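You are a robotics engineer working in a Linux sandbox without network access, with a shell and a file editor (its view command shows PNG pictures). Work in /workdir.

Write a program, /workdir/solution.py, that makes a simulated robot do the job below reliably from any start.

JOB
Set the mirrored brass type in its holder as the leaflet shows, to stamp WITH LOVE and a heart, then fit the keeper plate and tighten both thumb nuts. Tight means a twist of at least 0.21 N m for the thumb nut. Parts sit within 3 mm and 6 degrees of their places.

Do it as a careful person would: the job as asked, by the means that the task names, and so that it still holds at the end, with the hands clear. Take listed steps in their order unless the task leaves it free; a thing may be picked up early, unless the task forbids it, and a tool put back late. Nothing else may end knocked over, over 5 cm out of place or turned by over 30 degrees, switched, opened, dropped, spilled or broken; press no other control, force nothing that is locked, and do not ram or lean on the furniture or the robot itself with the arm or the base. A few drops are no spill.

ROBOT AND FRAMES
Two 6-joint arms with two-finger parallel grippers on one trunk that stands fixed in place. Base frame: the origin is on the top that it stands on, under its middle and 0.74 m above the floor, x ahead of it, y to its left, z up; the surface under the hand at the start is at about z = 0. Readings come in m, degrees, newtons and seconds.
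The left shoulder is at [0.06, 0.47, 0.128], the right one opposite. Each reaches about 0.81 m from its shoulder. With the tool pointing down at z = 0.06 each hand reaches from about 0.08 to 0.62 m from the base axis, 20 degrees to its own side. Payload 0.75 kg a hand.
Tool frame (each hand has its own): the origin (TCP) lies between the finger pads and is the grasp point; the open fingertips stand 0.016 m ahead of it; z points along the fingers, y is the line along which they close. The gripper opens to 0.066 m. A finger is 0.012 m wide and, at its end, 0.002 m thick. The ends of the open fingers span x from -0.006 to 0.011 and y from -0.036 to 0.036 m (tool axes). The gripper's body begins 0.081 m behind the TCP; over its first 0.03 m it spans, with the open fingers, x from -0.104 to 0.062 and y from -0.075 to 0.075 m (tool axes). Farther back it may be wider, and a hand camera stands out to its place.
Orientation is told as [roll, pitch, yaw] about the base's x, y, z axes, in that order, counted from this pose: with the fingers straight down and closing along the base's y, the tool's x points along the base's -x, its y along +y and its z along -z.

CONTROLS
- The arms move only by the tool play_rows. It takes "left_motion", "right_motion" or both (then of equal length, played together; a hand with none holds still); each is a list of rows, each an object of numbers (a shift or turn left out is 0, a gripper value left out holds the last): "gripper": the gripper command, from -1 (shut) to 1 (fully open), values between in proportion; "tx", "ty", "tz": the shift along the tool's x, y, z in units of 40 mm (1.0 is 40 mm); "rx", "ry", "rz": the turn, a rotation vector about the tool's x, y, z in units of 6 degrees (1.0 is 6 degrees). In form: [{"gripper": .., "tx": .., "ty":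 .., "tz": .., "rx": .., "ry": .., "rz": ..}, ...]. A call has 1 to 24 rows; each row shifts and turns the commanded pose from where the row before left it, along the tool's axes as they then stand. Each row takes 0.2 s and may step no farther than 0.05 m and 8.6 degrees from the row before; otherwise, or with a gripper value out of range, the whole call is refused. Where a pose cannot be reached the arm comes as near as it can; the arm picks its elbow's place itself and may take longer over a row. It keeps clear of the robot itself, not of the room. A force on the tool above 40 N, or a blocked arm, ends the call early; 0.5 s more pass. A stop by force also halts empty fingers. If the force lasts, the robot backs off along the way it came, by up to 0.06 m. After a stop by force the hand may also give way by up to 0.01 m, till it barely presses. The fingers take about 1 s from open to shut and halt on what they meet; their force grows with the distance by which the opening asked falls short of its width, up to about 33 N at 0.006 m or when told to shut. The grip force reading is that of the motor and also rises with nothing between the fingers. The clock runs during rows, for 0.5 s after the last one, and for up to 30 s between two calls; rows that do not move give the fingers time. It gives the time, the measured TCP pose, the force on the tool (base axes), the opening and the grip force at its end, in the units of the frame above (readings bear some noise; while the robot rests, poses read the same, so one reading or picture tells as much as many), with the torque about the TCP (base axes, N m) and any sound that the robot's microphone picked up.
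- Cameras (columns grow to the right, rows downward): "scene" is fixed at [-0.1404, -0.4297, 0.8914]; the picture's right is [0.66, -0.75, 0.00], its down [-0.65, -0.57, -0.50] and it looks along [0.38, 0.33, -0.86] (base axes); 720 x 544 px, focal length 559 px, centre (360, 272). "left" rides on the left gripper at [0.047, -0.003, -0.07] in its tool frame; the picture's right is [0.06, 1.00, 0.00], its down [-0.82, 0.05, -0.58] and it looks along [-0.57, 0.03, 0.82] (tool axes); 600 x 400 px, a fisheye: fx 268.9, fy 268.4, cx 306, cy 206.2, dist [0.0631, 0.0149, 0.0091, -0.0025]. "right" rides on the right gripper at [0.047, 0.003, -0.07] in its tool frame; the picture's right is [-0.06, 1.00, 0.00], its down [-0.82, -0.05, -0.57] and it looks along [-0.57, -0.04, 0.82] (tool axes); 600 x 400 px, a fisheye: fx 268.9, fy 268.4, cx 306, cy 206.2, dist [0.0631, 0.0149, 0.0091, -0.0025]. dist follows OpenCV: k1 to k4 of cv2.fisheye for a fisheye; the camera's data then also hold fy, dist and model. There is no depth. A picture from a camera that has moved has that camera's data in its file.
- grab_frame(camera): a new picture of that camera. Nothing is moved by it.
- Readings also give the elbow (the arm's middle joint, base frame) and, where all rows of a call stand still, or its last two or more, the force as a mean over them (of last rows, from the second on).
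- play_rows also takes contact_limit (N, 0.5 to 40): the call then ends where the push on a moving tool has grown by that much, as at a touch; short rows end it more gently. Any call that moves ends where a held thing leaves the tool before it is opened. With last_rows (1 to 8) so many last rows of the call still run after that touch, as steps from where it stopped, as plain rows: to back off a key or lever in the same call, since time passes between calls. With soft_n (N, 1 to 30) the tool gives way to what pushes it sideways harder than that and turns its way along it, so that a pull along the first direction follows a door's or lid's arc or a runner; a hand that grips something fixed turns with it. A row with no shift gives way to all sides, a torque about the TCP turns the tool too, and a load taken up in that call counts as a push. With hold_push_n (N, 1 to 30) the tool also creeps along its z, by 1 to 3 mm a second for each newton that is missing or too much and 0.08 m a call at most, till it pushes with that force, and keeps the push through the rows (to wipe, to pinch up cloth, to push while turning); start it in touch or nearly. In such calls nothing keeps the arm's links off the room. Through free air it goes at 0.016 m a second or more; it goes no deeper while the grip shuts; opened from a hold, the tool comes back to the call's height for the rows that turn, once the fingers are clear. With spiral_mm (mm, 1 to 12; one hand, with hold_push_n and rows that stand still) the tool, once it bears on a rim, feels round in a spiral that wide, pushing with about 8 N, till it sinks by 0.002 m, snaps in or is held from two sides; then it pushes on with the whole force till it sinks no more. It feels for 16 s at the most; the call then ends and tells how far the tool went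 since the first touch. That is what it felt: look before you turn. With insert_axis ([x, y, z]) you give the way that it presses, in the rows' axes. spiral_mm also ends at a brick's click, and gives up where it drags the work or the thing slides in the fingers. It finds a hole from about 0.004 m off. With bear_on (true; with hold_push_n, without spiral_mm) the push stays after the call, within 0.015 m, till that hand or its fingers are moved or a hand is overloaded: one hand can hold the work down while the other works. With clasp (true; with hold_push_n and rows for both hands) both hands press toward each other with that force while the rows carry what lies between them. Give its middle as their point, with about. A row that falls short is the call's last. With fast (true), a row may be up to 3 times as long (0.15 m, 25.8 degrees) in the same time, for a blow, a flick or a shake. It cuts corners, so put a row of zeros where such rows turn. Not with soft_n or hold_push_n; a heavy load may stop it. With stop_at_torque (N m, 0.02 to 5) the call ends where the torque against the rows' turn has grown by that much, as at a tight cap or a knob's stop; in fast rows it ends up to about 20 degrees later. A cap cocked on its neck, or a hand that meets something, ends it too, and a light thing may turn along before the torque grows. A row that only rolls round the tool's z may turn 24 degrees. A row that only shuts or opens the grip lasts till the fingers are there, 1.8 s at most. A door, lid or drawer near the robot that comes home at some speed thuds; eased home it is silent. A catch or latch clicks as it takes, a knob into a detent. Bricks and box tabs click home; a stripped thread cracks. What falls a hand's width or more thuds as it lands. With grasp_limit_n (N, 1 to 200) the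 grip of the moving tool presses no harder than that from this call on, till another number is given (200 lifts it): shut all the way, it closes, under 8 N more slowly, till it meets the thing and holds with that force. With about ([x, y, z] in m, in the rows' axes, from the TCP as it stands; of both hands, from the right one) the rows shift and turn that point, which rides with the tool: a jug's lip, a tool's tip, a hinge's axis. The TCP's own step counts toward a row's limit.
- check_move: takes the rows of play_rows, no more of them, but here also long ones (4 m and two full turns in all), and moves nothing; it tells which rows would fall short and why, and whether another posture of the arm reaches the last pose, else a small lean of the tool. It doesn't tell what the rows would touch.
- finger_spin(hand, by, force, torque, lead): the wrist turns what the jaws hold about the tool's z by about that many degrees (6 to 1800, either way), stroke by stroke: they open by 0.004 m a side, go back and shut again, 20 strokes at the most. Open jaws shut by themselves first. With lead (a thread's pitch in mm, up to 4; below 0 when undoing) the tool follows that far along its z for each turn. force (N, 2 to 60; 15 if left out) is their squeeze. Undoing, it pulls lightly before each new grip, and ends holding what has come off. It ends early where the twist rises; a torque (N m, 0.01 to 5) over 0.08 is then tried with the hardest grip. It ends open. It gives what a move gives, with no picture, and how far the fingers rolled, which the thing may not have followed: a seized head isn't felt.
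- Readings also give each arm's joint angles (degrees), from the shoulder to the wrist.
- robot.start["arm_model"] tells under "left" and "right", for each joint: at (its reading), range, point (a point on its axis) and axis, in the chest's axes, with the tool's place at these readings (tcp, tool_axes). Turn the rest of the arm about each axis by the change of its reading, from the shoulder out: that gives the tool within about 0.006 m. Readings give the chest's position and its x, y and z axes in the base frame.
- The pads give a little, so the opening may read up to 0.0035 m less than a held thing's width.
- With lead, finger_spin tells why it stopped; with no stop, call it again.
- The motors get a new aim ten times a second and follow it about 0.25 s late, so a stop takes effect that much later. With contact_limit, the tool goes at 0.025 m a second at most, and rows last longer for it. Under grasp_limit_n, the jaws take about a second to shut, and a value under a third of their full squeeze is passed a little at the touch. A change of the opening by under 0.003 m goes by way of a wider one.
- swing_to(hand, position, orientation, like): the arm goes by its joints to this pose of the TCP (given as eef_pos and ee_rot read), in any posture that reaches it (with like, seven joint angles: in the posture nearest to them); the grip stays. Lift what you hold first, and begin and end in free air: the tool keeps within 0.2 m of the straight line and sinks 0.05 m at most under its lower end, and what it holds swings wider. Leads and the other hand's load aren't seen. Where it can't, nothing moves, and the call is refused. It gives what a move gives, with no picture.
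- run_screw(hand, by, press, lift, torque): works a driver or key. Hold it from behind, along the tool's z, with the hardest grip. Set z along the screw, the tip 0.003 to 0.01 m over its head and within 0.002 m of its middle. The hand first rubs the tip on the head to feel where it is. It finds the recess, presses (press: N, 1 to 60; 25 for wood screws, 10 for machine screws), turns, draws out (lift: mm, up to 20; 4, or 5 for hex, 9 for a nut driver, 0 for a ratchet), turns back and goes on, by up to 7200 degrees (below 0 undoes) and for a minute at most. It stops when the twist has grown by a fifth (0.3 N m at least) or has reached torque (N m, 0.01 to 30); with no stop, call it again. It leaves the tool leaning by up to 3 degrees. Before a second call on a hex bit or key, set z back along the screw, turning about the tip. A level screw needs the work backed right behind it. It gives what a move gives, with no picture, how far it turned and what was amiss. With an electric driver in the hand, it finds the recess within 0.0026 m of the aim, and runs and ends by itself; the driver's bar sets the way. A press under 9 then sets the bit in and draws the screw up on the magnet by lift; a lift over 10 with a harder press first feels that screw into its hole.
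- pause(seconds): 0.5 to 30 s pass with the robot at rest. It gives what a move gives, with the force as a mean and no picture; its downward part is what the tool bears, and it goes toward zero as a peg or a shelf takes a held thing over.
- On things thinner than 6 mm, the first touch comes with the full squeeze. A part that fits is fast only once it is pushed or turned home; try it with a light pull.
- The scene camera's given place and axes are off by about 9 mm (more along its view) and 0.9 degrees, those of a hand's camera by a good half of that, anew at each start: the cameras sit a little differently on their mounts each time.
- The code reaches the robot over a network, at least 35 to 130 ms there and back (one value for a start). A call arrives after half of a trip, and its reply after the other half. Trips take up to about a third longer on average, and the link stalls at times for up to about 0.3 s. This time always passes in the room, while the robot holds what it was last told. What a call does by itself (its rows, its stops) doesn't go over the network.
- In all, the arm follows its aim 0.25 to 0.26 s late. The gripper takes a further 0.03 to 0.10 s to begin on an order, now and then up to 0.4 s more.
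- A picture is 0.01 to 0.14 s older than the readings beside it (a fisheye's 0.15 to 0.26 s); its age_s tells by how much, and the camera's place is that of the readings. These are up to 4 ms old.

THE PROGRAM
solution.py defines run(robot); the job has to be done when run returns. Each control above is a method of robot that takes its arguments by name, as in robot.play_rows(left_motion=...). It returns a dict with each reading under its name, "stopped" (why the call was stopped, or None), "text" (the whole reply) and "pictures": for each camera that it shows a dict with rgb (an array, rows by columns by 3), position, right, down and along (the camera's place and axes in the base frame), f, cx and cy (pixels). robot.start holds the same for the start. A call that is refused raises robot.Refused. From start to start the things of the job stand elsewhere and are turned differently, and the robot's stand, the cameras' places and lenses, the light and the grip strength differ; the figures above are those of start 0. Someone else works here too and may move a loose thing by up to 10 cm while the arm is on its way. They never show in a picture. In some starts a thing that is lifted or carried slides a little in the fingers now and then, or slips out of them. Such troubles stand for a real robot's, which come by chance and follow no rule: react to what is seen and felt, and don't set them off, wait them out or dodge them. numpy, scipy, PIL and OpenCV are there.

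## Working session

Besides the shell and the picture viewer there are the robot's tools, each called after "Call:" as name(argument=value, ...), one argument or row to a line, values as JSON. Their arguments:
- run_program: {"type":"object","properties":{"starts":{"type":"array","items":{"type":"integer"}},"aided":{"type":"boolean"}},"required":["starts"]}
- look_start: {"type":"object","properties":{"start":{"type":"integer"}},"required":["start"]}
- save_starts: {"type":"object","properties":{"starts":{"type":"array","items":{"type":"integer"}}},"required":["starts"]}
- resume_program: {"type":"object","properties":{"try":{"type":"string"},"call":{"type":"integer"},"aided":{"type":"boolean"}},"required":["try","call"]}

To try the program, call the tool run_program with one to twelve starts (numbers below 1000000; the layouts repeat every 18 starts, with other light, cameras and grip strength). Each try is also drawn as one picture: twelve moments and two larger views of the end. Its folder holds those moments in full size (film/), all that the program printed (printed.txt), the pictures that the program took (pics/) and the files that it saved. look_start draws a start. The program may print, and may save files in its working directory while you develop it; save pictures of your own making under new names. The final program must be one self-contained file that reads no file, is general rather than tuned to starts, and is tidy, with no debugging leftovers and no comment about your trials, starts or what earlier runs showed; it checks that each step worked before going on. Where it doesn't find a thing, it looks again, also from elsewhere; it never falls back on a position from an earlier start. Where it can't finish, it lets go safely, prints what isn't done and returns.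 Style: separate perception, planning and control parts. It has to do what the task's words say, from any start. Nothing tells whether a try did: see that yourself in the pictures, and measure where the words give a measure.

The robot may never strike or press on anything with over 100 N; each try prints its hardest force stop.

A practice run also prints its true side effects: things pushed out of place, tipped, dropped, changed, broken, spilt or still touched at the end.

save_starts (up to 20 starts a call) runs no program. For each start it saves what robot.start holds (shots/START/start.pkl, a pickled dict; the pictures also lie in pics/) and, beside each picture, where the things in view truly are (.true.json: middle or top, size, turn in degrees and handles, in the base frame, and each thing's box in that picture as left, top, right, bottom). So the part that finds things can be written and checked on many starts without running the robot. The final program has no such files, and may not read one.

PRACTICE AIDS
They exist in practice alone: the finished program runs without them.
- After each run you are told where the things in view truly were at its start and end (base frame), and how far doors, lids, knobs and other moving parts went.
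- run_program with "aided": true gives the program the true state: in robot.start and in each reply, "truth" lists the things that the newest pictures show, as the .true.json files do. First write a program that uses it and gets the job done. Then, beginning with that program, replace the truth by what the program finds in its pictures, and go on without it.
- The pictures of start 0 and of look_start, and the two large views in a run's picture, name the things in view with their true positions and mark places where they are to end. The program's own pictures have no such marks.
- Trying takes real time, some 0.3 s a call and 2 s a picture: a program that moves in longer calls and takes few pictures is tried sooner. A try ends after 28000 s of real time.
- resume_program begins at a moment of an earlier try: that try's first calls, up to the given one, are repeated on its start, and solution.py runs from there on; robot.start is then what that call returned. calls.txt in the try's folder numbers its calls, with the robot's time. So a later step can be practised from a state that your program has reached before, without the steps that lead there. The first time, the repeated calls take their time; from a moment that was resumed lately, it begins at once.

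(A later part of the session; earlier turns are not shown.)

Call:
run_program(
  starts=[138,139,140,141,142,143,144,145,146,147,148,149],
)

```text
start 138: the program ran to its end; ended at 801 s after 475 calls; force stops 0; side effects: none; picture: runs/042_start138/film.png
truly, at the start (base frame, m): steel type holder middle [0.252, -0.04, 0.027], turned -90.0 degrees; letter w type block middle [0.381, 0.246, 0.025], turned 77.0 degrees; letter i type block middle [0.423, -0.271, 0.025], turned 161.0 degrees; letter t type block middle [0.401, 0.02, 0.025], turned -108.0 degrees; letter h type block middle [0.282, -0.381, 0.017], turned 71.0 degrees; blank type block middle [0.345, 0.316, 0.013], turned 92.0 degrees; letter l type block middle [0.172, -0.224, 0.007], turned -46.0 degrees; letter o type block middle [0.435, -0.036, 0.025], turned 117.0 degrees; letter v type block middle [0.154, -0.085, 0.017], turned -176.0 degrees; letter e type block middle [0.413, -0.12, 0.025], turned -34.0 degrees; heart type block middle [0.465, 0.115, 0.017], turned -162.0 degrees; black keeper plate middle [0.34, -0.04, 0.023], turned -90.0 degrees; thumb nut middle [0.118, 0.261, 0.007], turned 111.0 degrees; thumb nut middle [0.293, -0.214, 0.015], turned -87.0 degrees; letter s type block middle [0.35, 0.16, 0.025], turned -90.0 degrees; letter n type block middle [0.295, 0.16, 0.025], turned -90.0 degrees
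truly, at the end (base frame, m): steel type holder middle [0.251, -0.039, 0.027], turned -90.0 degrees; letter w type block middle [0.251, -0.104, 0.039], turned -90.0 degrees; letter i type block middle [0.251, -0.09, 0.039], turned -90.0 degrees; letter t type block middle [0.251, -0.076, 0.039], turned -90.0 degrees; letter h type block middle [0.251, -0.061, 0.039], turned 90.0 degrees; blank type block middle [0.251, -0.047, 0.035], turned -90.0 degrees; letter l type block middle [0.251, -0.033, 0.039], turned -90.0 degrees; letter o type block middle [0.251, -0.018, 0.039], turned -90.0 degrees; letter v type block middle [0.251, -0.004, 0.039], turned -90.0 degrees; letter e type block middle [0.252, 0.01, 0.039], turned -90.0 degrees; heart type block middle [0.251, 0.025, 0.039], turned -90.0 degrees; black keeper plate middle [0.252, -0.039, 0.032], turned -90.0 degrees; thumb nut middle [0.252, 0.073, 0.041], turned 118.0 degrees; thumb nut middle [0.251, -0.151, 0.041], turned -95.0 degrees; letter a type block middle [0.24, 0.19, 0.025], turned -90.0 degrees; letter n type block middle [0.295, 0.16, 0.025], turned -90.0 degrees
Setback: the right arm was stopped: stopped in row 8 (right hand): the held thing left the tool; the commanded pose is now the measured one
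Setback: the I has slipped out
Setback: the right arm was stopped: stopped in row 8 (right hand): the held thing left the tool; the commanded pose is now the measured one
Setback: the O has slipped out
The job is done.

start 139: the program ran to its end; ended at 838 s after 502 calls; force stops 0; side effects: none; picture: runs/042_start139/film.png
truly, at the start (base frame, m): steel type holder middle [0.252, 0.06, 0.027], turned -90.0 degrees; letter w type block middle [0.465, 0.297, 0.007], turned -126.0 degrees; letter i type block middle [0.165, -0.089, 0.007], turned 10.0 degrees; letter t type block middle [0.207, -0.241, 0.025], turned -17.0 degrees; letter h type block middle [0.406, -0.146, 0.025], turned -53.0 degrees; blank type block middle [0.181, 0.253, 0.013], turned 165.0 degrees; letter l type block middle [0.177, -0.277, 0.017], turned -118.0 degrees; letter o type block middle [0.429, 0.4, 0.017], turned 52.0 degrees; letter v type block middle [0.362, -0.241, 0.025], turned 106.0 degrees; letter e type block middle [0.424, 0.059, 0.025], turned 113.0 degrees; heart type block middle [0.438, 0.144, 0.025], turned -133.0 degrees; black keeper plate middle [0.34, 0.06, 0.023], turned -90.0 degrees; thumb nut middle [0.266, 0.422, 0.007], turned 24.0 degrees; thumb nut middle [0.282, -0.289, 0.007], turned 31.0 degrees; letter n type block middle [0.295, 0.26, 0.025], turned -90.0 degrees; letter s type block middle [0.35, 0.26, 0.025], turned -90.0 degrees
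truly, at the end (base frame, m): steel type holder middle [0.252, 0.061, 0.027], turned -90.0 degrees; letter w type block middle [0.252, -0.003, 0.039], turned -90.0 degrees; letter i type block middle [0.251, 0.011, 0.039], turned 90.0 degrees; letter t type block middle [0.251, 0.025, 0.039], turned -90.0 degrees; letter h type block middle [0.251, 0.039, 0.039], turned -90.0 degrees; blank type block middle [0.251, 0.053, 0.035], turned 90.0 degrees; letter l type block middle [0.251, 0.067, 0.039], turned -90.0 degrees; letter o type block middle [0.251, 0.081, 0.039], turned -90.0 degrees; letter v type block middle [0.251, 0.096, 0.039], turned -90.0 degrees; letter e type block middle [0.251, 0.11, 0.039], turned -90.0 degrees; heart type block middle [0.251, 0.125, 0.039], turned -90.0 degrees; black keeper plate middle [0.25, 0.062, 0.032], turned -90.0 degrees; thumb nut middle [0.251, 0.173, 0.041], turned -53.0 degrees; thumb nut middle [0.252, -0.051, 0.041], turned 36.0 degrees; letter a type block middle [0.24, 0.29, 0.025], turned -90.0 degrees; letter n type block middle [0.295, 0.26, 0.025], turned -90.0 degrees
Setback: the right arm was stopped: stopped in row 8 (right hand): the held thing left the tool; the commanded pose is now the measured one
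Setback: the T has slipped out
The job is done.

start 140: the program ran to its end; ended at 798 s after 485 calls; force stops 0; side effects: none; picture: runs/042_start140/film.png
truly, at the start (base frame, m): steel type holder middle [0.191, -0.04, 0.026], turned -51.0 degrees; letter w type block middle [0.308, 0.171, 0.025], turned 107.0 degrees; letter i type block middle [0.386, -0.032, 0.025], turned 41.0 degrees; letter t type block middle [0.171, -0.256, 0.017], turned -79.0 degrees; letter h type block middle [0.325, -0.174, 0.025], turned -108.0 degrees; blank type block middle [0.435, 0.284, 0.021], turned 38.0 degrees; letter l type block middle [0.435, -0.189, 0.025], turned -46.0 degrees; letter o type block middle [0.233, 0.121, 0.025], turned 28.0 degrees; letter v type block middle [0.153, -0.292, 0.017], turned 108.0 degrees; letter e type block middle [0.185, -0.347, 0.017], turned 27.0 degrees; heart type block middle [0.277, 0.311, 0.025], turned -28.0 degrees; black keeper plate middle [0.34, 0.01, 0.023], turned -90.0 degrees; thumb nut middle [0.445, -0.021, 0.012], turned 25.0 degrees; thumb nut middle [0.263, -0.335, 0.007], turned 141.0 degrees; letter s type block middle [0.35, 0.21, 0.025], turned -90.0 degrees; letter a type block middle [0.24, 0.24, 0.025], turned -90.0 degrees
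truly, at the end (base frame, m): steel type holder middle [0.188, -0.041, 0.026], turned -51.0 degrees; letter w type block middle [0.227, -0.091, 0.041], turned -51.0 degrees; letter i type block middle [0.218, -0.08, 0.04], turned 129.0 degrees; letter t type block middle [0.209, -0.069, 0.039], turned -51.0 degrees; letter h type block middle [0.2, -0.059, 0.039], turned -51.0 degrees; blank type block middle [0.191, -0.047, 0.034], turned -51.0 degrees; letter l type block middle [0.182, -0.036, 0.038], turned -51.0 degrees; letter o type block middle [0.173, -0.025, 0.037], turned 129.0 degrees; letter v type block middle [0.164, -0.014, 0.036], turned -51.0 degrees; letter e type block middle [0.155, -0.003, 0.036], turned -51.0 degrees; heart type block middle [0.146, 0.008, 0.035], turned -51.0 degrees; black keeper plate middle [0.187, -0.043, 0.032], turned -51.0 degrees; thumb nut middle [0.257, -0.128, 0.045], turned 115.0 degrees; thumb nut middle [0.116, 0.045, 0.036], turned 175.0 degrees; letter a type block middle [0.24, 0.24, 0.025], turned -90.0 degrees; letter n type block middle [0.295, 0.21, 0.025], turned -90.0 degrees
The job is done.

start 141: the program ran to its end; ended at 977 s after 593 calls; force stops 0; side effects: none; picture: runs/042_start141/film.png
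truly, at the start (base frame, m): steel type holder middle [0.162, -0.099, 0.019], turned 88.0 degrees; letter w type block middle [0.234, 0.233, 0.025], turned -115.0 degrees; letter i type block middle [0.27, -0.093, 0.025], turned -63.0 degrees; letter t type block middle [0.465, -0.175, 0.007], turned -174.0 degrees; letter h type block middle [0.347, -0.329, 0.015], turned 13.0 degrees; blank type block middle [0.47, 0.056, 0.007], turned 31.0 degrees; letter l type block middle [0.426, -0.122, 0.025], turned 134.0 degrees; letter o type block middle [0.467, -0.02, 0.007], turned 139.0 degrees; letter v type block middle [0.258, -0.134, 0.025], turned 30.0 degrees; letter e type block middle [0.396, -0.002, 0.025], turned -154.0 degrees; heart type block middle [0.334, 0.312, 0.017], turned -167.0 degrees; black keeper plate middle [0.343, -0.039, 0.023], turned -90.0 degrees; thumb nut middle [0.417, 0.197, 0.015], turned -171.0 degrees; thumb nut middle [0.255, -0.031, 0.015], turned -134.0 degrees; letter s type block middle [0.352, 0.161, 0.025], turned -89.0 degrees; letter n type block middle [0.297, 0.16, 0.025], turned -89.0 degrees
truly, at the end (base frame, m): steel type holder middle [0.162, -0.1, 0.019], turned 88.0 degrees; letter w type block middle [0.159, -0.164, 0.031], turned -92.0 degrees; letter i type block middle [0.16, -0.15, 0.031], turned -92.0 degrees; letter t type block middle [0.16, -0.136, 0.031], turned -92.0 degrees; letter h type block middle [0.161, -0.122, 0.031], turned 88.0 degrees; blank type block middle [0.161, -0.107, 0.027], turned -92.0 degrees; letter l type block middle [0.162, -0.092, 0.031], turned -92.0 degrees; letter o type block middle [0.162, -0.078, 0.031], turned -92.0 degrees; letter v type block middle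 [0.163, -0.064, 0.031], turned -92.0 degrees; letter e type block middle [0.163, -0.05, 0.031], turned -92.0 degrees; heart type block middle [0.164, -0.035, 0.031], turned -92.0 degrees; black keeper plate middle [0.162, -0.1, 0.024], turned -92.0 degrees; thumb nut middle [0.166, 0.012, 0.033], turned 146.0 degrees; thumb nut middle [0.158, -0.211, 0.033], turned -177.0 degrees; letter a type block middle [0.241, 0.19, 0.025], turned -89.0 degrees; letter n type block middle [0.297, 0.16, 0.025], turned -89.0 degrees
Setback: the left arm was stopped: stopped in row 8 (left hand): the held thing left the tool; the commanded pose is now the measured one
Setback: the W has slipped out
Setback: the right arm was stopped: stopped in row 8 (right hand): the held thing left the tool; the commanded pose is now the measured one
Setback: the I has slipped out
Setback: the block is not between the fingers
The job is done.

start 142: the program ran to its end; ended at 1286 s after 729 calls; force stops 0; side effects: none; picture: runs/042_start142/film.png
truly, at the start (base frame, m): steel type holder middle [0.202, 0.01, 0.027], turned -90.0 degrees; letter w type block middle [0.334, 0.17, 0.025], turned -123.0 degrees; letter i type block middle [0.419, 0.017, 0.007], turned -168.0 degrees; letter t type block middle [0.298, -0.359, 0.017], turned -68.0 degrees; letter h type block middle [0.374, -0.05, 0.025], turned 28.0 degrees; blank type block middle [0.338, 0.038, 0.021], turned -68.0 degrees; letter l type block middle [0.414, -0.221, 0.009], turned 85.0 degrees; letter o type block middle [0.093, 0.052, 0.017], turned 121.0 degrees; letter v type block middle [0.34, -0.27, 0.025], turned -56.0 degrees; letter e type block middle [0.161, -0.216, 0.025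], turned -124.0 degrees; heart type block middle [0.108, 0.071, 0.007], turned -11.0 degrees; black keeper plate middle [0.29, 0.01, 0.023], turned -90.0 degrees; thumb nut middle [0.369, 0.33, 0.009], turned 106.0 degrees; thumb nut middle [0.011, -0.108, 0.007], turned 137.0 degrees; type board middle [0.27, 0.01, 0.01], turned -90.0 degrees; letter s type block middle [0.3, 0.21, 0.025], turned -90.0 degrees
truly, at the end (base frame, m): steel type holder middle [0.202, 0.01, 0.027], turned -90.0 degrees; letter w type block middle [0.202, -0.054, 0.039], turned -90.0 degrees; letter i type block middle [0.202, -0.04, 0.039], turned 90.0 degrees; letter t type block middle [0.202, -0.026, 0.039], turned -90.0 degrees; letter h type block middle [0.202, -0.012, 0.039], turned 90.0 degrees; blank type block middle [0.202, 0.002, 0.035], turned -90.0 degrees; letter l type block middle [0.202, 0.016, 0.039], turned -90.0 degrees; letter o type block middle [0.202, 0.03, 0.039], turned -90.0 degrees; letter v type block middle [0.202, 0.046, 0.039], turned -90.0 degrees; letter e type block middle [0.202, 0.06, 0.039], turned -90.0 degrees; heart type block middle [0.202, 0.075, 0.039], turned -90.0 degrees; black keeper plate middle [0.202, 0.011, 0.032], turned -90.0 degrees; thumb nut middle [0.203, 0.122, 0.041], turned -68.0 degrees; thumb nut middle [0.202, -0.102, 0.041], turned -133.0 degrees; letter a type block middle [0.19, 0.24, 0.025], turned -90.0 degrees; letter n type block middle [0.245, 0.21, 0.025], turned -90.0 degrees
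Setback: the right arm was stopped: stopped in row 13 (right hand): the held thing left the tool; the commanded pose is now the measured one
Setback: the T has slipped out
Setback: the right arm was stopped: stopped in row 8 (right hand): the held thing left the tool; the commanded pose is now the measured one
Setback: the H has slipped out
Setback: the H has slipped out
Setback: the block is not where it was
Setback: the left arm was stopped: stopped in row 10 (left hand): the held thing left the tool; the commanded pose is now the measured one
Setback: the nut has slipped out
Setback: the nut has slipped out
Setback: the nut is not where it was
The job is done.

start 143: the program ran to its end; ended at 813 s after 475 calls; force stops 0; side effects: none; picture: runs/042_start143/film.png
truly, at the start (base frame, m): steel type holder middle [0.132, 0.026, 0.025], turned -71.0 degrees; letter w type block middle [0.121, 0.343, 0.017], turned 14.0 degrees; letter i type block middle [0.307, -0.294, 0.017], turned -17.0 degrees; letter t type block middle [0.165, -0.176, 0.025], turned 41.0 degrees; letter h type block middle [0.249, -0.203, 0.025], turned -42.0 degrees; blank type block middle [0.341, 0.269, 0.021], turned 33.0 degrees; letter l type block middle [0.218, -0.244, 0.025], turned 45.0 degrees; letter o type block middle [0.362, 0.144, 0.025], turned -145.0 degrees; letter v type block middle [0.277, -0.249, 0.025], turned 95.0 degrees; letter e type block middle [0.116, -0.176, 0.017], turned -57.0 degrees; heart type block middle [0.075, 0.338, 0.017], turned 179.0 degrees; black keeper plate middle [0.29, 0.06, 0.023], turned -90.0 degrees; thumb nut middle [0.345, 0.377, 0.011], turned 110.0 degrees; thumb nut middle [0.346, -0.003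, 0.015], turned 12.0 degrees; type board middle [0.27, 0.06, 0.01], turned -90.0 degrees; type leaflet middle [0.547, 0.056, 0.133], turned -92.0 degrees
truly, at the end (base frame, m): steel type holder middle [0.13, 0.026, 0.025], turned -72.0 degrees; letter w type block middle [0.149, -0.035, 0.039], turned -72.0 degrees; letter i type block middle [0.144, -0.022, 0.038], turned 107.0 degrees; letter t type block middle [0.14, -0.008, 0.038], turned -73.0 degrees; letter h type block middle [0.135, 0.005, 0.037], turned -73.0 degrees; blank type block middle [0.131, 0.02, 0.033], turned -71.0 degrees; letter l type block middle [0.126, 0.033, 0.037], turned -71.0 degrees; letter o type block middle [0.122, 0.047, 0.036], turned 108.0 degrees; letter v type block middle [0.117, 0.06, 0.036], turned -72.0 degrees; letter e type block middle [0.113, 0.073, 0.035], turned -72.0 degrees; heart type block middle [0.108, 0.087, 0.035], turned -72.0 degrees; black keeper plate middle [0.129, 0.025, 0.031], turned -72.0 degrees; thumb nut middle [0.093, 0.132, 0.036], turned -11.0 degrees; thumb nut middle [0.164, -0.08, 0.043], turned 29.0 degrees; letter a type block middle [0.19, 0.29, 0.025], turned -90.0 degrees; letter n type block middle [0.245, 0.26, 0.025], turned -90.0 degrees
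The job is done.

start 144: the program ran to its end; ended at 924 s after 552 calls; force stops 0; side effects: none; picture: runs/042_start144/film.png
truly, at the start (base frame, m): steel type holder middle [0.237, -0.061, 0.027], turned -104.0 degrees; letter w type block middle [0.203, 0.108, 0.025], turned 180.0 degrees; letter i type block middle [0.437, -0.322, 0.025], turned -43.0 degrees; letter t type block middle [0.157, -0.349, 0.017], turned 71.0 degrees; letter h type block middle [0.152, -0.262, 0.017], turned -146.0 degrees; blank type block middle [0.34, 0.264, 0.021], turned 135.0 degrees; letter l type block middle [0.428, -0.071, 0.025], turned -99.0 degrees; letter o type block middle [0.387, 0.039, 0.025], turned 15.0 degrees; letter v type block middle [0.416, -0.291, 0.025], turned -92.0 degrees; letter e type block middle [0.236, -0.262, 0.025], turned -105.0 degrees; heart type block middle [0.19, 0.315, 0.017], turned 110.0 degrees; black keeper plate middle [0.34, -0.04, 0.023], turned -90.0 degrees; thumb nut middle [0.4, 0.244, 0.015], turned 180.0 degrees; thumb nut middle [0.398, -0.253, 0.015], turned -21.0 degrees; type board middle [0.32, -0.04, 0.01], turned -90.0 degrees; letter n type block middle [0.295, 0.16, 0.025], turned -90.0 degrees
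truly, at the end (base frame, m): steel type holder middle [0.237, -0.061, 0.027], turned -104.0 degrees; letter w type block middle [0.222, -0.124, 0.039], turned -104.0 degrees; letter i type block middle [0.225, -0.11, 0.039], turned 76.0 degrees; letter t type block middle [0.228, -0.097, 0.039], turned -104.0 degrees; letter h type block middle [0.232, -0.083, 0.039], turned -103.0 degrees; blank type block middle [0.236, -0.069, 0.035], turned -104.0 degrees; letter l type block middle [0.239, -0.055, 0.039], turned -104.0 degrees; letter o type block middle [0.242, -0.041, 0.039], turned -104.0 degrees; letter v type block middle [0.246, -0.027, 0.039], turned -104.0 degrees; letter e type block middle [0.249, -0.013, 0.039], turned -104.0 degrees; heart type block middle [0.252, 0.001, 0.039], turned -104.0 degrees; black keeper plate middle [0.236, -0.062, 0.032], turned -104.0 degrees; thumb nut middle [0.264, 0.048, 0.041], turned 112.0 degrees; thumb nut middle [0.211, -0.17, 0.041], turned 2.0 degrees; letter a type block middle [0.24, 0.19, 0.025], turned -90.0 degrees; letter n type block middle [0.295, 0.16, 0.025], turned -90.0 degrees
Setback: the right arm was stopped: stopped in row 10 (right hand): the held thing left the tool; the commanded pose is now the measured one
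Setback: the T has slipped out
Setback: the right arm was stopped: stopped in row 8 (right hand): the held thing left the tool; the commanded pose is now the measured one
Setback: the block has slipped out
Setback: the T has slipped out
The job is done.

start 145: the program ran to its end; ended at 762 s after 458 calls; force stops 0; side effects: none; picture: runs/042_start145/film.png
truly, at the start (base frame, m): steel type holder middle [0.152, -0.018, 0.024], turned 72.0 degrees; letter w type block middle [0.166, 0.195, 0.017], turned 163.0 degrees; letter i type block middle [0.294, -0.067, 0.025], turned 29.0 degrees; letter t type block middle [0.245, -0.347, 0.017], turned 135.0 degrees; letter h type block middle [0.292, -0.001, 0.025], turned 149.0 degrees; blank type block middle [0.405, 0.094, 0.021], turned -153.0 degrees; letter l type block middle [0.32, -0.236, 0.025], turned -4.0 degrees; letter o type block middle [0.239, 0.368, 0.017], turned 124.0 degrees; letter v type block middle [0.173, -0.344, 0.017], turned -11.0 degrees; letter e type block middle [0.255, 0.003, 0.025], turned -83.0 degrees; heart type block middle [0.267, 0.314, 0.025], turned 78.0 degrees; black keeper plate middle [0.34, 0.01, 0.023], turned -90.0 degrees; thumb nut middle [0.45, 0.015, 0.009], turned 94.0 degrees; thumb nut middle [0.255, 0.098, 0.015], turned 25.0 degrees; type board middle [0.32, 0.01, 0.01], turned -90.0 degrees; letter s type block middle [0.35, 0.21, 0.025], turned -90.0 degrees
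truly, at the end (base frame, m): steel type holder middle [0.151, -0.018, 0.024], turned 72.0 degrees; letter w type block middle [0.13, -0.08, 0.034], turned -108.0 degrees; letter i type block middle [0.134, -0.065, 0.034], turned 72.0 degrees; letter t type block middle [0.139, -0.052, 0.035], turned -108.0 degrees; letter h type block middle [0.143, -0.038, 0.035], turned 72.0 degrees; blank type block middle [0.148, -0.025, 0.031], turned 72.0 degrees; letter l type block middle [0.152, -0.012, 0.035], turned -108.0 degrees; letter o type block middle [0.156, 0.002, 0.036], turned 72.0 degrees; letter v type block middle [0.161, 0.016, 0.036], turned -108.0 degrees; letter e type block middle [0.165, 0.03, 0.036], turned -108.0 degrees; heart type block middle [0.169, 0.043, 0.037], turned -108.0 degrees; black keeper plate middle [0.15, -0.018, 0.029], turned -108.0 degrees; thumb nut middle [0.184, 0.088, 0.04], turned 76.0 degrees; thumb nut middle [0.115, -0.125, 0.036], turned -128.0 degrees; letter a type block middle [0.24, 0.24, 0.025], turned -90.0 degrees; letter n type block middle [0.295, 0.21, 0.025], turned -90.0 degrees
The job is done.

start 146: the program ran to its end; ended at 856 s after 506 calls; force stops 0; side effects: none; picture: runs/042_start146/film.png
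truly, at the start (base frame, m): steel type holder middle [0.204, 0.052, 0.027], turned -90.0 degrees; letter w type block middle [0.094, 0.346, 0.017], turned -170.0 degrees; letter i type block middle [0.123, -0.263, 0.007], turned -173.0 degrees; letter t type block middle [0.368, -0.129, 0.025], turned -109.0 degrees; letter h type block middle [0.129, 0.05, 0.007], turned 26.0 degrees; blank type block middle [0.262, 0.345, 0.021], turned 152.0 degrees; letter l type block middle [0.143, -0.195, 0.017], turned -97.0 degrees; letter o type block middle [0.117, 0.109, 0.017], turned 36.0 degrees; letter v type block middle [0.248, -0.28, 0.007], turned -69.0 degrees; letter e type block middle [0.203, -0.248, 0.025], turned -134.0 degrees; heart type block middle [0.154, 0.229, 0.025], turned 0.0 degrees; black keeper plate middle [0.292, 0.052, 0.023], turned -90.0 degrees; thumb nut middle [0.329, 0.358, 0.015], turned -118.0 degrees; thumb nut middle [0.384, -0.054, 0.015], turned -55.0 degrees; letter s type block middle [0.301, 0.252, 0.025], turned -90.0 degrees; letter n type block middle [0.246, 0.252, 0.025], turned -90.0 degrees
truly, at the end (base frame, m): steel type holder middle [0.204, 0.052, 0.027], turned -90.0 degrees; letter w type block middle [0.205, -0.011, 0.039], turned -90.0 degrees; letter i type block middle [0.205, 0.003, 0.039], turned -90.0 degrees; letter t type block middle [0.204, 0.017, 0.039], turned -89.0 degrees; letter h type block middle [0.204, 0.031, 0.039], turned 91.0 degrees; blank type block middle [0.204, 0.045, 0.035], turned 91.0 degrees; letter l type block middle [0.204, 0.059, 0.039], turned -89.0 degrees; letter o type block middle [0.204, 0.073, 0.039], turned 91.0 degrees; letter v type block middle [0.204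, 0.087, 0.039], turned -89.0 degrees; letter e type block middle [0.204, 0.101, 0.039], turned -89.0 degrees; heart type block middle [0.203, 0.117, 0.039], turned -89.0 degrees; black keeper plate middle [0.204, 0.052, 0.032], turned -90.0 degrees; thumb nut middle [0.203, 0.164, 0.041], turned 159.0 degrees; thumb nut middle [0.205, -0.06, 0.041], turned -54.0 degrees; letter a type block middle [0.191, 0.282, 0.025], turned -90.0 degrees; letter n type block middle [0.246, 0.252, 0.025], turned -90.0 degrees
Setback: the right hand does not get down to the block
Setback: the left hand does not get down to the block
The job is done.

start 147: the program ran to its end; ended at 1040 s after 619 calls; force stops 0; side effects: none; picture: runs/042_start147/film.png
truly, at the start (base frame, m): steel type holder middle [0.202, 0.01, 0.027], turned -90.0 degrees; letter w type block middle [0.351, -0.019, 0.025], turned 17.0 degrees; letter i type block middle [0.114, -0.021, 0.017], turned 14.0 degrees; letter t type block middle [0.377, -0.2, 0.025], turned 20.0 degrees; letter h type block middle [0.317, -0.191, 0.025], turned 115.0 degrees; blank type block middle [0.093, 0.198, 0.013], turned 97.0 degrees; letter l type block middle [0.289, -0.34, 0.007], turned 116.0 degrees; letter o type block middle [0.392, 0.351, 0.017], turned 115.0 degrees; letter v type block middle [0.377, -0.253, 0.025], turned -66.0 degrees; letter e type block middle [0.347, -0.088, 0.025], turned 140.0 degrees; heart type block middle [0.112, 0.276, 0.007], turned -155.0 degrees; black keeper plate middle [0.29, 0.01, 0.023], turned -90.0 degrees; thumb nut middle [0.397, 0.052, 0.011], turned 172.0 degrees; thumb nut middle [0.369, 0.135, 0.015], turned -73.0 degrees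; type board middle [0.27, 0.01, 0.01], turned -90.0 degrees; type leaflet middle [0.554, 0.008, 0.133], turned -89.0 degrees
truly, at the end (base frame, m): steel type holder middle [0.202, 0.01, 0.027], turned -90.0 degrees; letter w type block middle [0.202, -0.053, 0.039], turned -90.0 degrees; letter i type block middle [0.202, -0.039, 0.039], turned -90.0 degrees; letter t type block middle [0.202, -0.025, 0.039], turned -90.0 degrees; letter h type block middle [0.202, -0.011, 0.039], turned 90.0 degrees; blank type block middle [0.202, 0.003, 0.035], turned 90.0 degrees; letter l type block middle [0.202, 0.018, 0.039], turned -90.0 degrees; letter o type block middle [0.202, 0.032, 0.039], turned 90.0 degrees; letter v type block middle [0.202, 0.046, 0.039], turned -90.0 degrees; letter e type block middle [0.202, 0.06, 0.039], turned -90.0 degrees; heart type block middle [0.202, 0.075, 0.039], turned -90.0 degrees; black keeper plate middle [0.201, 0.012, 0.032], turned -90.0 degrees; thumb nut middle [0.202, 0.122, 0.041], turned 106.0 degrees; thumb nut middle [0.202, -0.102, 0.041], turned 102.0 degrees; letter a type block middle [0.19, 0.24, 0.025], turned -90.0 degrees; letter n type block middle [0.245, 0.21, 0.025], turned -90.0 degrees
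Setback: the I has slipped out
Setback: the block is not between the fingers
Setback: the left hand does not get down to the block
Setback: the left hand does not get down to the block
Setback: the block is not where it was
The job is done.

start 148: the program ran to its end; ended at 812 s after 485 calls; force stops 0; side effects: none; picture: runs/042_start148/film.png
truly, at the start (base frame, m): steel type holder middle [0.145, -0.019, 0.026], turned 82.0 degrees; letter w type block middle [0.23, 0.092, 0.025], turned -115.0 degrees; letter i type block middle [0.118, -0.31, 0.007], turned -166.0 degrees; letter t type block middle [0.312, -0.151, 0.025], turned -36.0 degrees; letter h type block middle [0.363, -0.24, 0.025], turned 142.0 degrees; blank type block middle [0.337, -0.017, 0.021], turned 137.0 degrees; letter l type block middle [0.241, -0.14, 0.025], turned 69.0 degrees; letter o type block middle [0.065, 0.324, 0.017], turned 6.0 degrees; letter v type block middle [0.244, -0.097, 0.025], turned -8.0 degrees; letter e type block middle [0.384, -0.289, 0.025], turned -39.0 degrees; heart type block middle [0.089, 0.247, 0.017], turned -98.0 degrees; black keeper plate middle [0.29, 0.01, 0.023], turned -90.0 degrees; thumb nut middle [0.058, 0.122, 0.007], turned -6.0 degrees; thumb nut middle [0.2, 0.156, 0.015], turned -145.0 degrees; type board middle [0.27, 0.01, 0.01], turned -90.0 degrees; type leaflet middle [0.528, -0.016, 0.133], turned -87.0 degrees
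truly, at the end (base frame, m): steel type holder middle [0.141, -0.019, 0.026], turned 83.0 degrees; letter w type block middle [0.131, -0.083, 0.036], turned -97.0 degrees; letter i type block middle [0.132, -0.069, 0.036], turned -97.0 degrees; letter t type block middle [0.134, -0.054, 0.036], turned -97.0 degrees; letter h type block middle [0.136, -0.04, 0.037], turned -97.0 degrees; letter l type block middle [0.139, -0.012, 0.037], turned -97.0 degrees; letter o type block middle [0.141, 0.002, 0.038], turned 83.0 degrees; letter v type block middle [0.143, 0.016, 0.038], turned -97.0 degrees; letter e type block middle [0.144, 0.03, 0.038], turned -97.0 degrees; heart type block middle [0.146, 0.045, 0.038], turned -97.0 degrees; black keeper plate middle [0.138, -0.018, 0.031], turned -97.0 degrees; thumb nut middle [0.125, -0.13, 0.038], turned 20.0 degrees; thumb nut middle [0.152, 0.092, 0.042], turned -177.0 degrees; letter a type block middle [0.191, 0.24, 0.025], turned -90.0 degrees; letter n type block middle [0.246, 0.21, 0.025], turned -90.0 degrees; letter s type block middle [0.301, 0.21, 0.025], turned -90.0 degrees
Setback: the O is not where it was
Setback: the nut is not between the fingers
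The job is done.

start 149: the program ran to its end; ended at 951 s after 557 calls; force stops 0; side effects: none; picture: runs/042_start149/film.png
truly, at the start (base frame, m): steel type holder middle [0.252, 0.06, 0.027], turned -90.0 degrees; letter w type block middle [0.16, 0.3, 0.009], turned -90.0 degrees; letter i type block middle [0.154, -0.039, 0.017], turned 106.0 degrees; letter t type block middle [0.439, 0.108, 0.025], turned -42.0 degrees; letter h type block middle [0.431, -0.236, 0.025], turned 87.0 degrees; blank type block middle [0.111, 0.302, 0.013], turned 138.0 degrees; letter l type block middle [0.227, -0.335, 0.017], turned 128.0 degrees; letter o type block middle [0.262, 0.404, 0.007], turned 43.0 degrees; letter v type block middle [0.268, -0.259, 0.017], turned 90.0 degrees; letter e type block middle [0.405, -0.132, 0.025], turned 114.0 degrees; heart type block middle [0.141, 0.229, 0.017], turned -3.0 degrees; black keeper plate middle [0.34, 0.06, 0.023], turned -90.0 degrees; thumb nut middle [0.191, 0.185, 0.01], turned 164.0 degrees; thumb nut middle [0.393, 0.004, 0.015], turned -17.0 degrees; type board middle [0.32, 0.06, 0.01], turned -90.0 degrees; letter s type block middle [0.35, 0.26, 0.025], turned -90.0 degrees
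truly, at the end (base frame, m): steel type holder middle [0.252, 0.061, 0.027], turned -90.0 degrees; letter w type block middle [0.251, -0.004, 0.039], turned -90.0 degrees; letter i type block middle [0.251, 0.01, 0.039], turned 90.0 degrees; letter t type block middle [0.251, 0.024, 0.039], turned -90.0 degrees; letter h type block middle [0.251, 0.039, 0.039], turned 90.0 degrees; blank type block middle [0.251, 0.053, 0.035], turned 90.0 degrees; letter l type block middle [0.251, 0.068, 0.039], turned -90.0 degrees; letter o type block middle [0.251, 0.082, 0.039], turned 90.0 degrees; letter v type block middle [0.251, 0.096, 0.039], turned -90.0 degrees; letter e type block middle [0.251, 0.11, 0.039], turned -90.0 degrees; heart type block middle [0.251, 0.125, 0.039], turned -90.0 degrees; black keeper plate middle [0.251, 0.06, 0.032], turned -90.0 degrees; thumb nut middle [0.251, 0.173, 0.041], turned -74.0 degrees; thumb nut middle [0.252, -0.051, 0.041], turned -61.0 degrees; letter a type block middle [0.24, 0.29, 0.025], turned -90.0 degrees; type board middle [0.32, 0.06, 0.01], turned -90.0 degrees
Setback: the left hand does not get down to the block
Setback: the left hand does not get down to the block
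The job is done.
```

View /workdir/runs/042_start148/film.png

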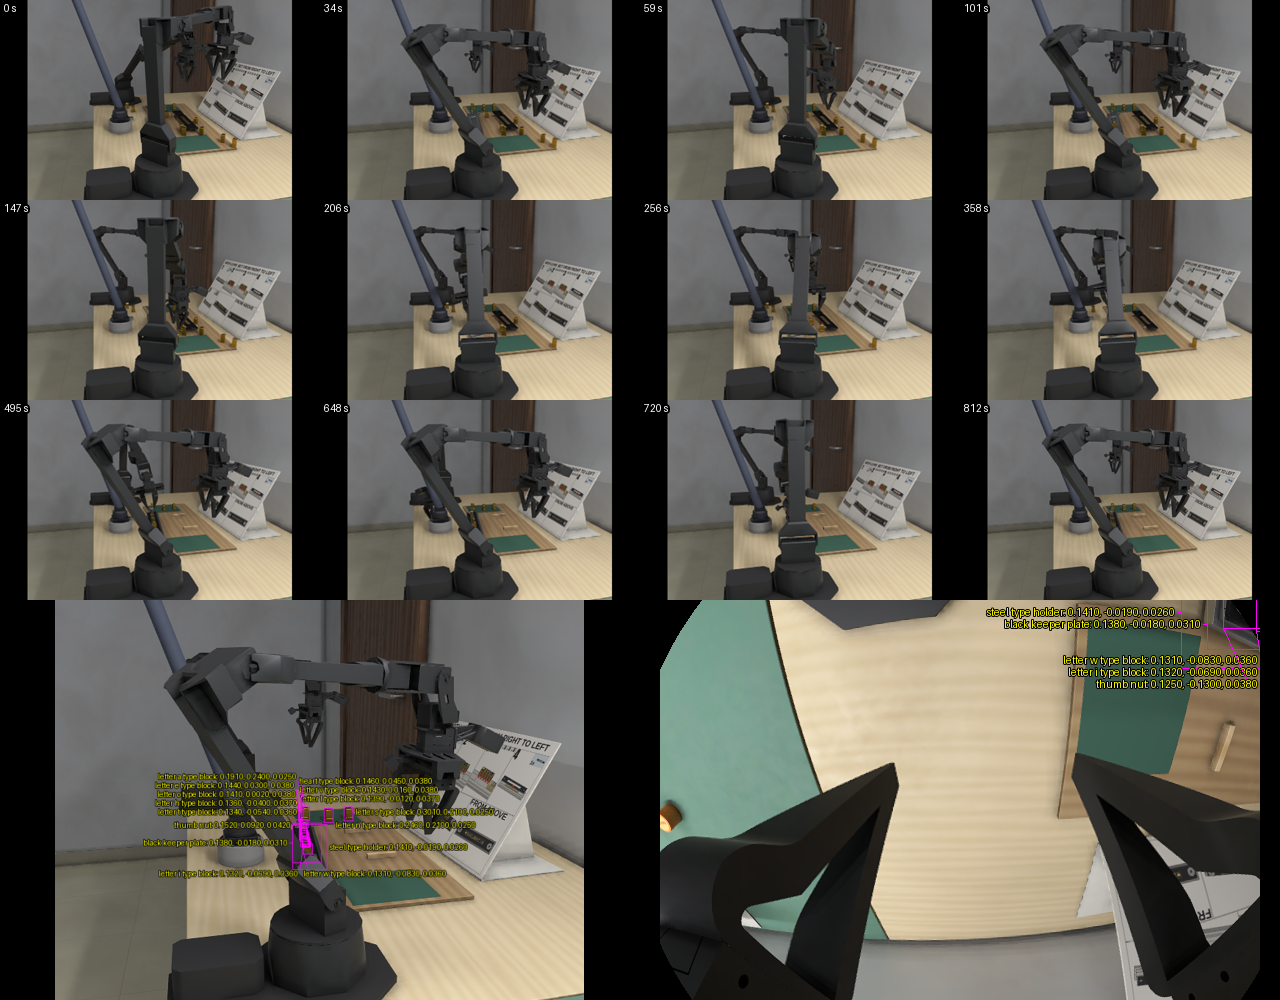

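```bash
cd /workdir; ls runs/042_start148 runs/042_start148/film; ls runs/042_start148/pics | grep png | tail -22 | tr '\n' ' '; tail -5 runs/042_start148/calls.txt | cut -c1-250
```

```text
runs/042_start148:
calls.txt
film
film.png
pics
printed.txt
solution.py

runs/042_start148/film:
00_0s.png
01_34s.png
02_59s.png
03_101s.png
04_147s.png
05_206s.png
06_256s.png
07_358s.png
08_495s.png
09_648s.png
10_720s.png
11_812s.png
319_left.png 327_left.png 329_left.png 340_right.png 342_right.png 345_left.png 351_left.png 356_left.png 360_left.png 413_left.png 424_left.png 432_left.png 434_left.png 436_left.png 438_left.png 440_left.png 447_left.png 454_right.png 460_right.png 466_right.png 470_right.png 529_right.png 481 804.7 s play_rows
482 805.9 s play_rows
483 806.9 s play_rows
484 808.5 s play_rows
485 812.2 s play_rows
```

```bash
cd /workdir/runs/042_start148/pics; python3 -c "
import cv2,numpy as np
I=[cv2.imread(f) for f in ['345_left.png','413_left.png','470_right.png','529_right.png']]
cv2.imwrite('/tmp/m.png',np.vstack([np.hstack(I[:2]),np.hstack(I[2:])]))"
```

```text
(no output)
```

View /tmp/m.png

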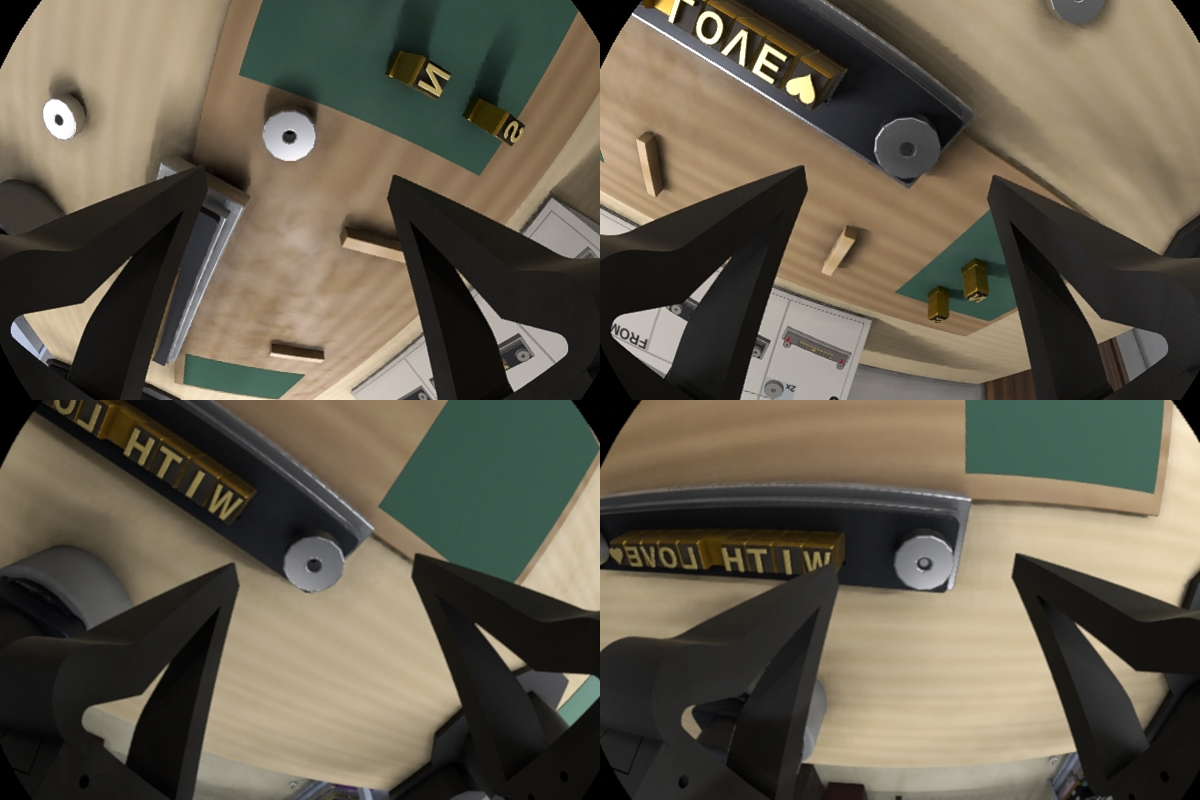

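```bash
cd /workdir; grep -c "does not get down" runs/03[148]_start*/log.txt | grep -v ":0"; grep -h -B4 "does not get down" runs/038_start*/log.txt | grep -v TRUTH | cut -c1-150 | head -24; md5sum solution.py
```

```text
runs/031_start56/log.txt:1
runs/031_start59/log.txt:2
runs/034_start92/log.txt:2
runs/034_start93/log.txt:2
runs/034_start95/log.txt:2
runs/038_start128/log.txt:1
runs/038_start129/log.txt:2
runs/038_start131/log.txt:2
runs/038_start136/log.txt:2
[148 t=285 cpu=32] put None [120. -75.   0.] [-0.15 -1.37  1.47 -0.39 -0.24 -0.03]
[150 t=288 cpu=32] approach None False [120.   -75.    15.35]
[152 t=292 cpu=33] approach None False [ 119.45 -262.02    6.96]
[156 t=300 cpu=33] pick None right ease 0.59 open 32 lean 40 err [  9.57  -1.4  -11.16   0.25   0.41  -0.8 ]
[157 t=301 cpu=33] SETBACK the right hand does not get down to the block
--
[219 t=363 cpu=24]   holder [ 0.35 -0.06  0.08 -0.05 -0.01  0.  ] 0.79
[219 t=363 cpu=24]   row [] W:[-0.9   0.25]-2 I:[-0.22 -0.52]-1 T:[-0.47 -0.97]1 H:[-0.78 -0.32]-2 blank:[-0.03  0.65]0 L:[-0.12  0.2 ]6 O:[-0.51  0.3
[219 t=363 cpu=24] approach None False [119.32 276.7    6.97]
[224 t=376 cpu=25] pick None left ease 0.58 open 32 lean 40 err [ 19.39   0.9  -22.72  -0.02   0.15  -0.08]
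[225 t=377 cpu=25] SETBACK the left hand does not get down to the block
[225 t=377 cpu=25] approach None False [118.68 276.86   6.91]
[230 t=386 cpu=25] pick None left ease 0.59 open 32 lean 40 err [-15.32  -0.74 -18.1    0.08  -0.04   0.  ]
[231 t=388 cpu=25] SETBACK the left hand does not get down to the block
--
[59 t=103 cpu=20] put None [ 255. -135.    8.] [-0.88  0.09  1.18 -0.17  0.17 -0.14]
[61 t=106 cpu=21] approach None False [ 255.   -135.     23.35]
[64 t=113 cpu=21] approach None False [167.28 297.49   9.24]
[69 t=125 cpu=21] pick None left ease 0.55 open 30 lean 45 err [-15.4   -1.15 -15.61  -0.04  -0.06  -0.04]
[70 t=126 cpu=21] SETBACK the left hand does not get down to the block
[70 t=126 cpu=22] approach None False [167.06 297.01   9.19]
[75 t=135 cpu=22] pick None left ease 0.53 open 30 lean 45 err [ 23.53  -0.34 -23.2    0.12  -0.07  -0.12]
[76 t=136 cpu=22] SETBACK the left hand does not get down to the block
--
3e22ff0a6954ba68365a44384fd63aec  solution.py
```

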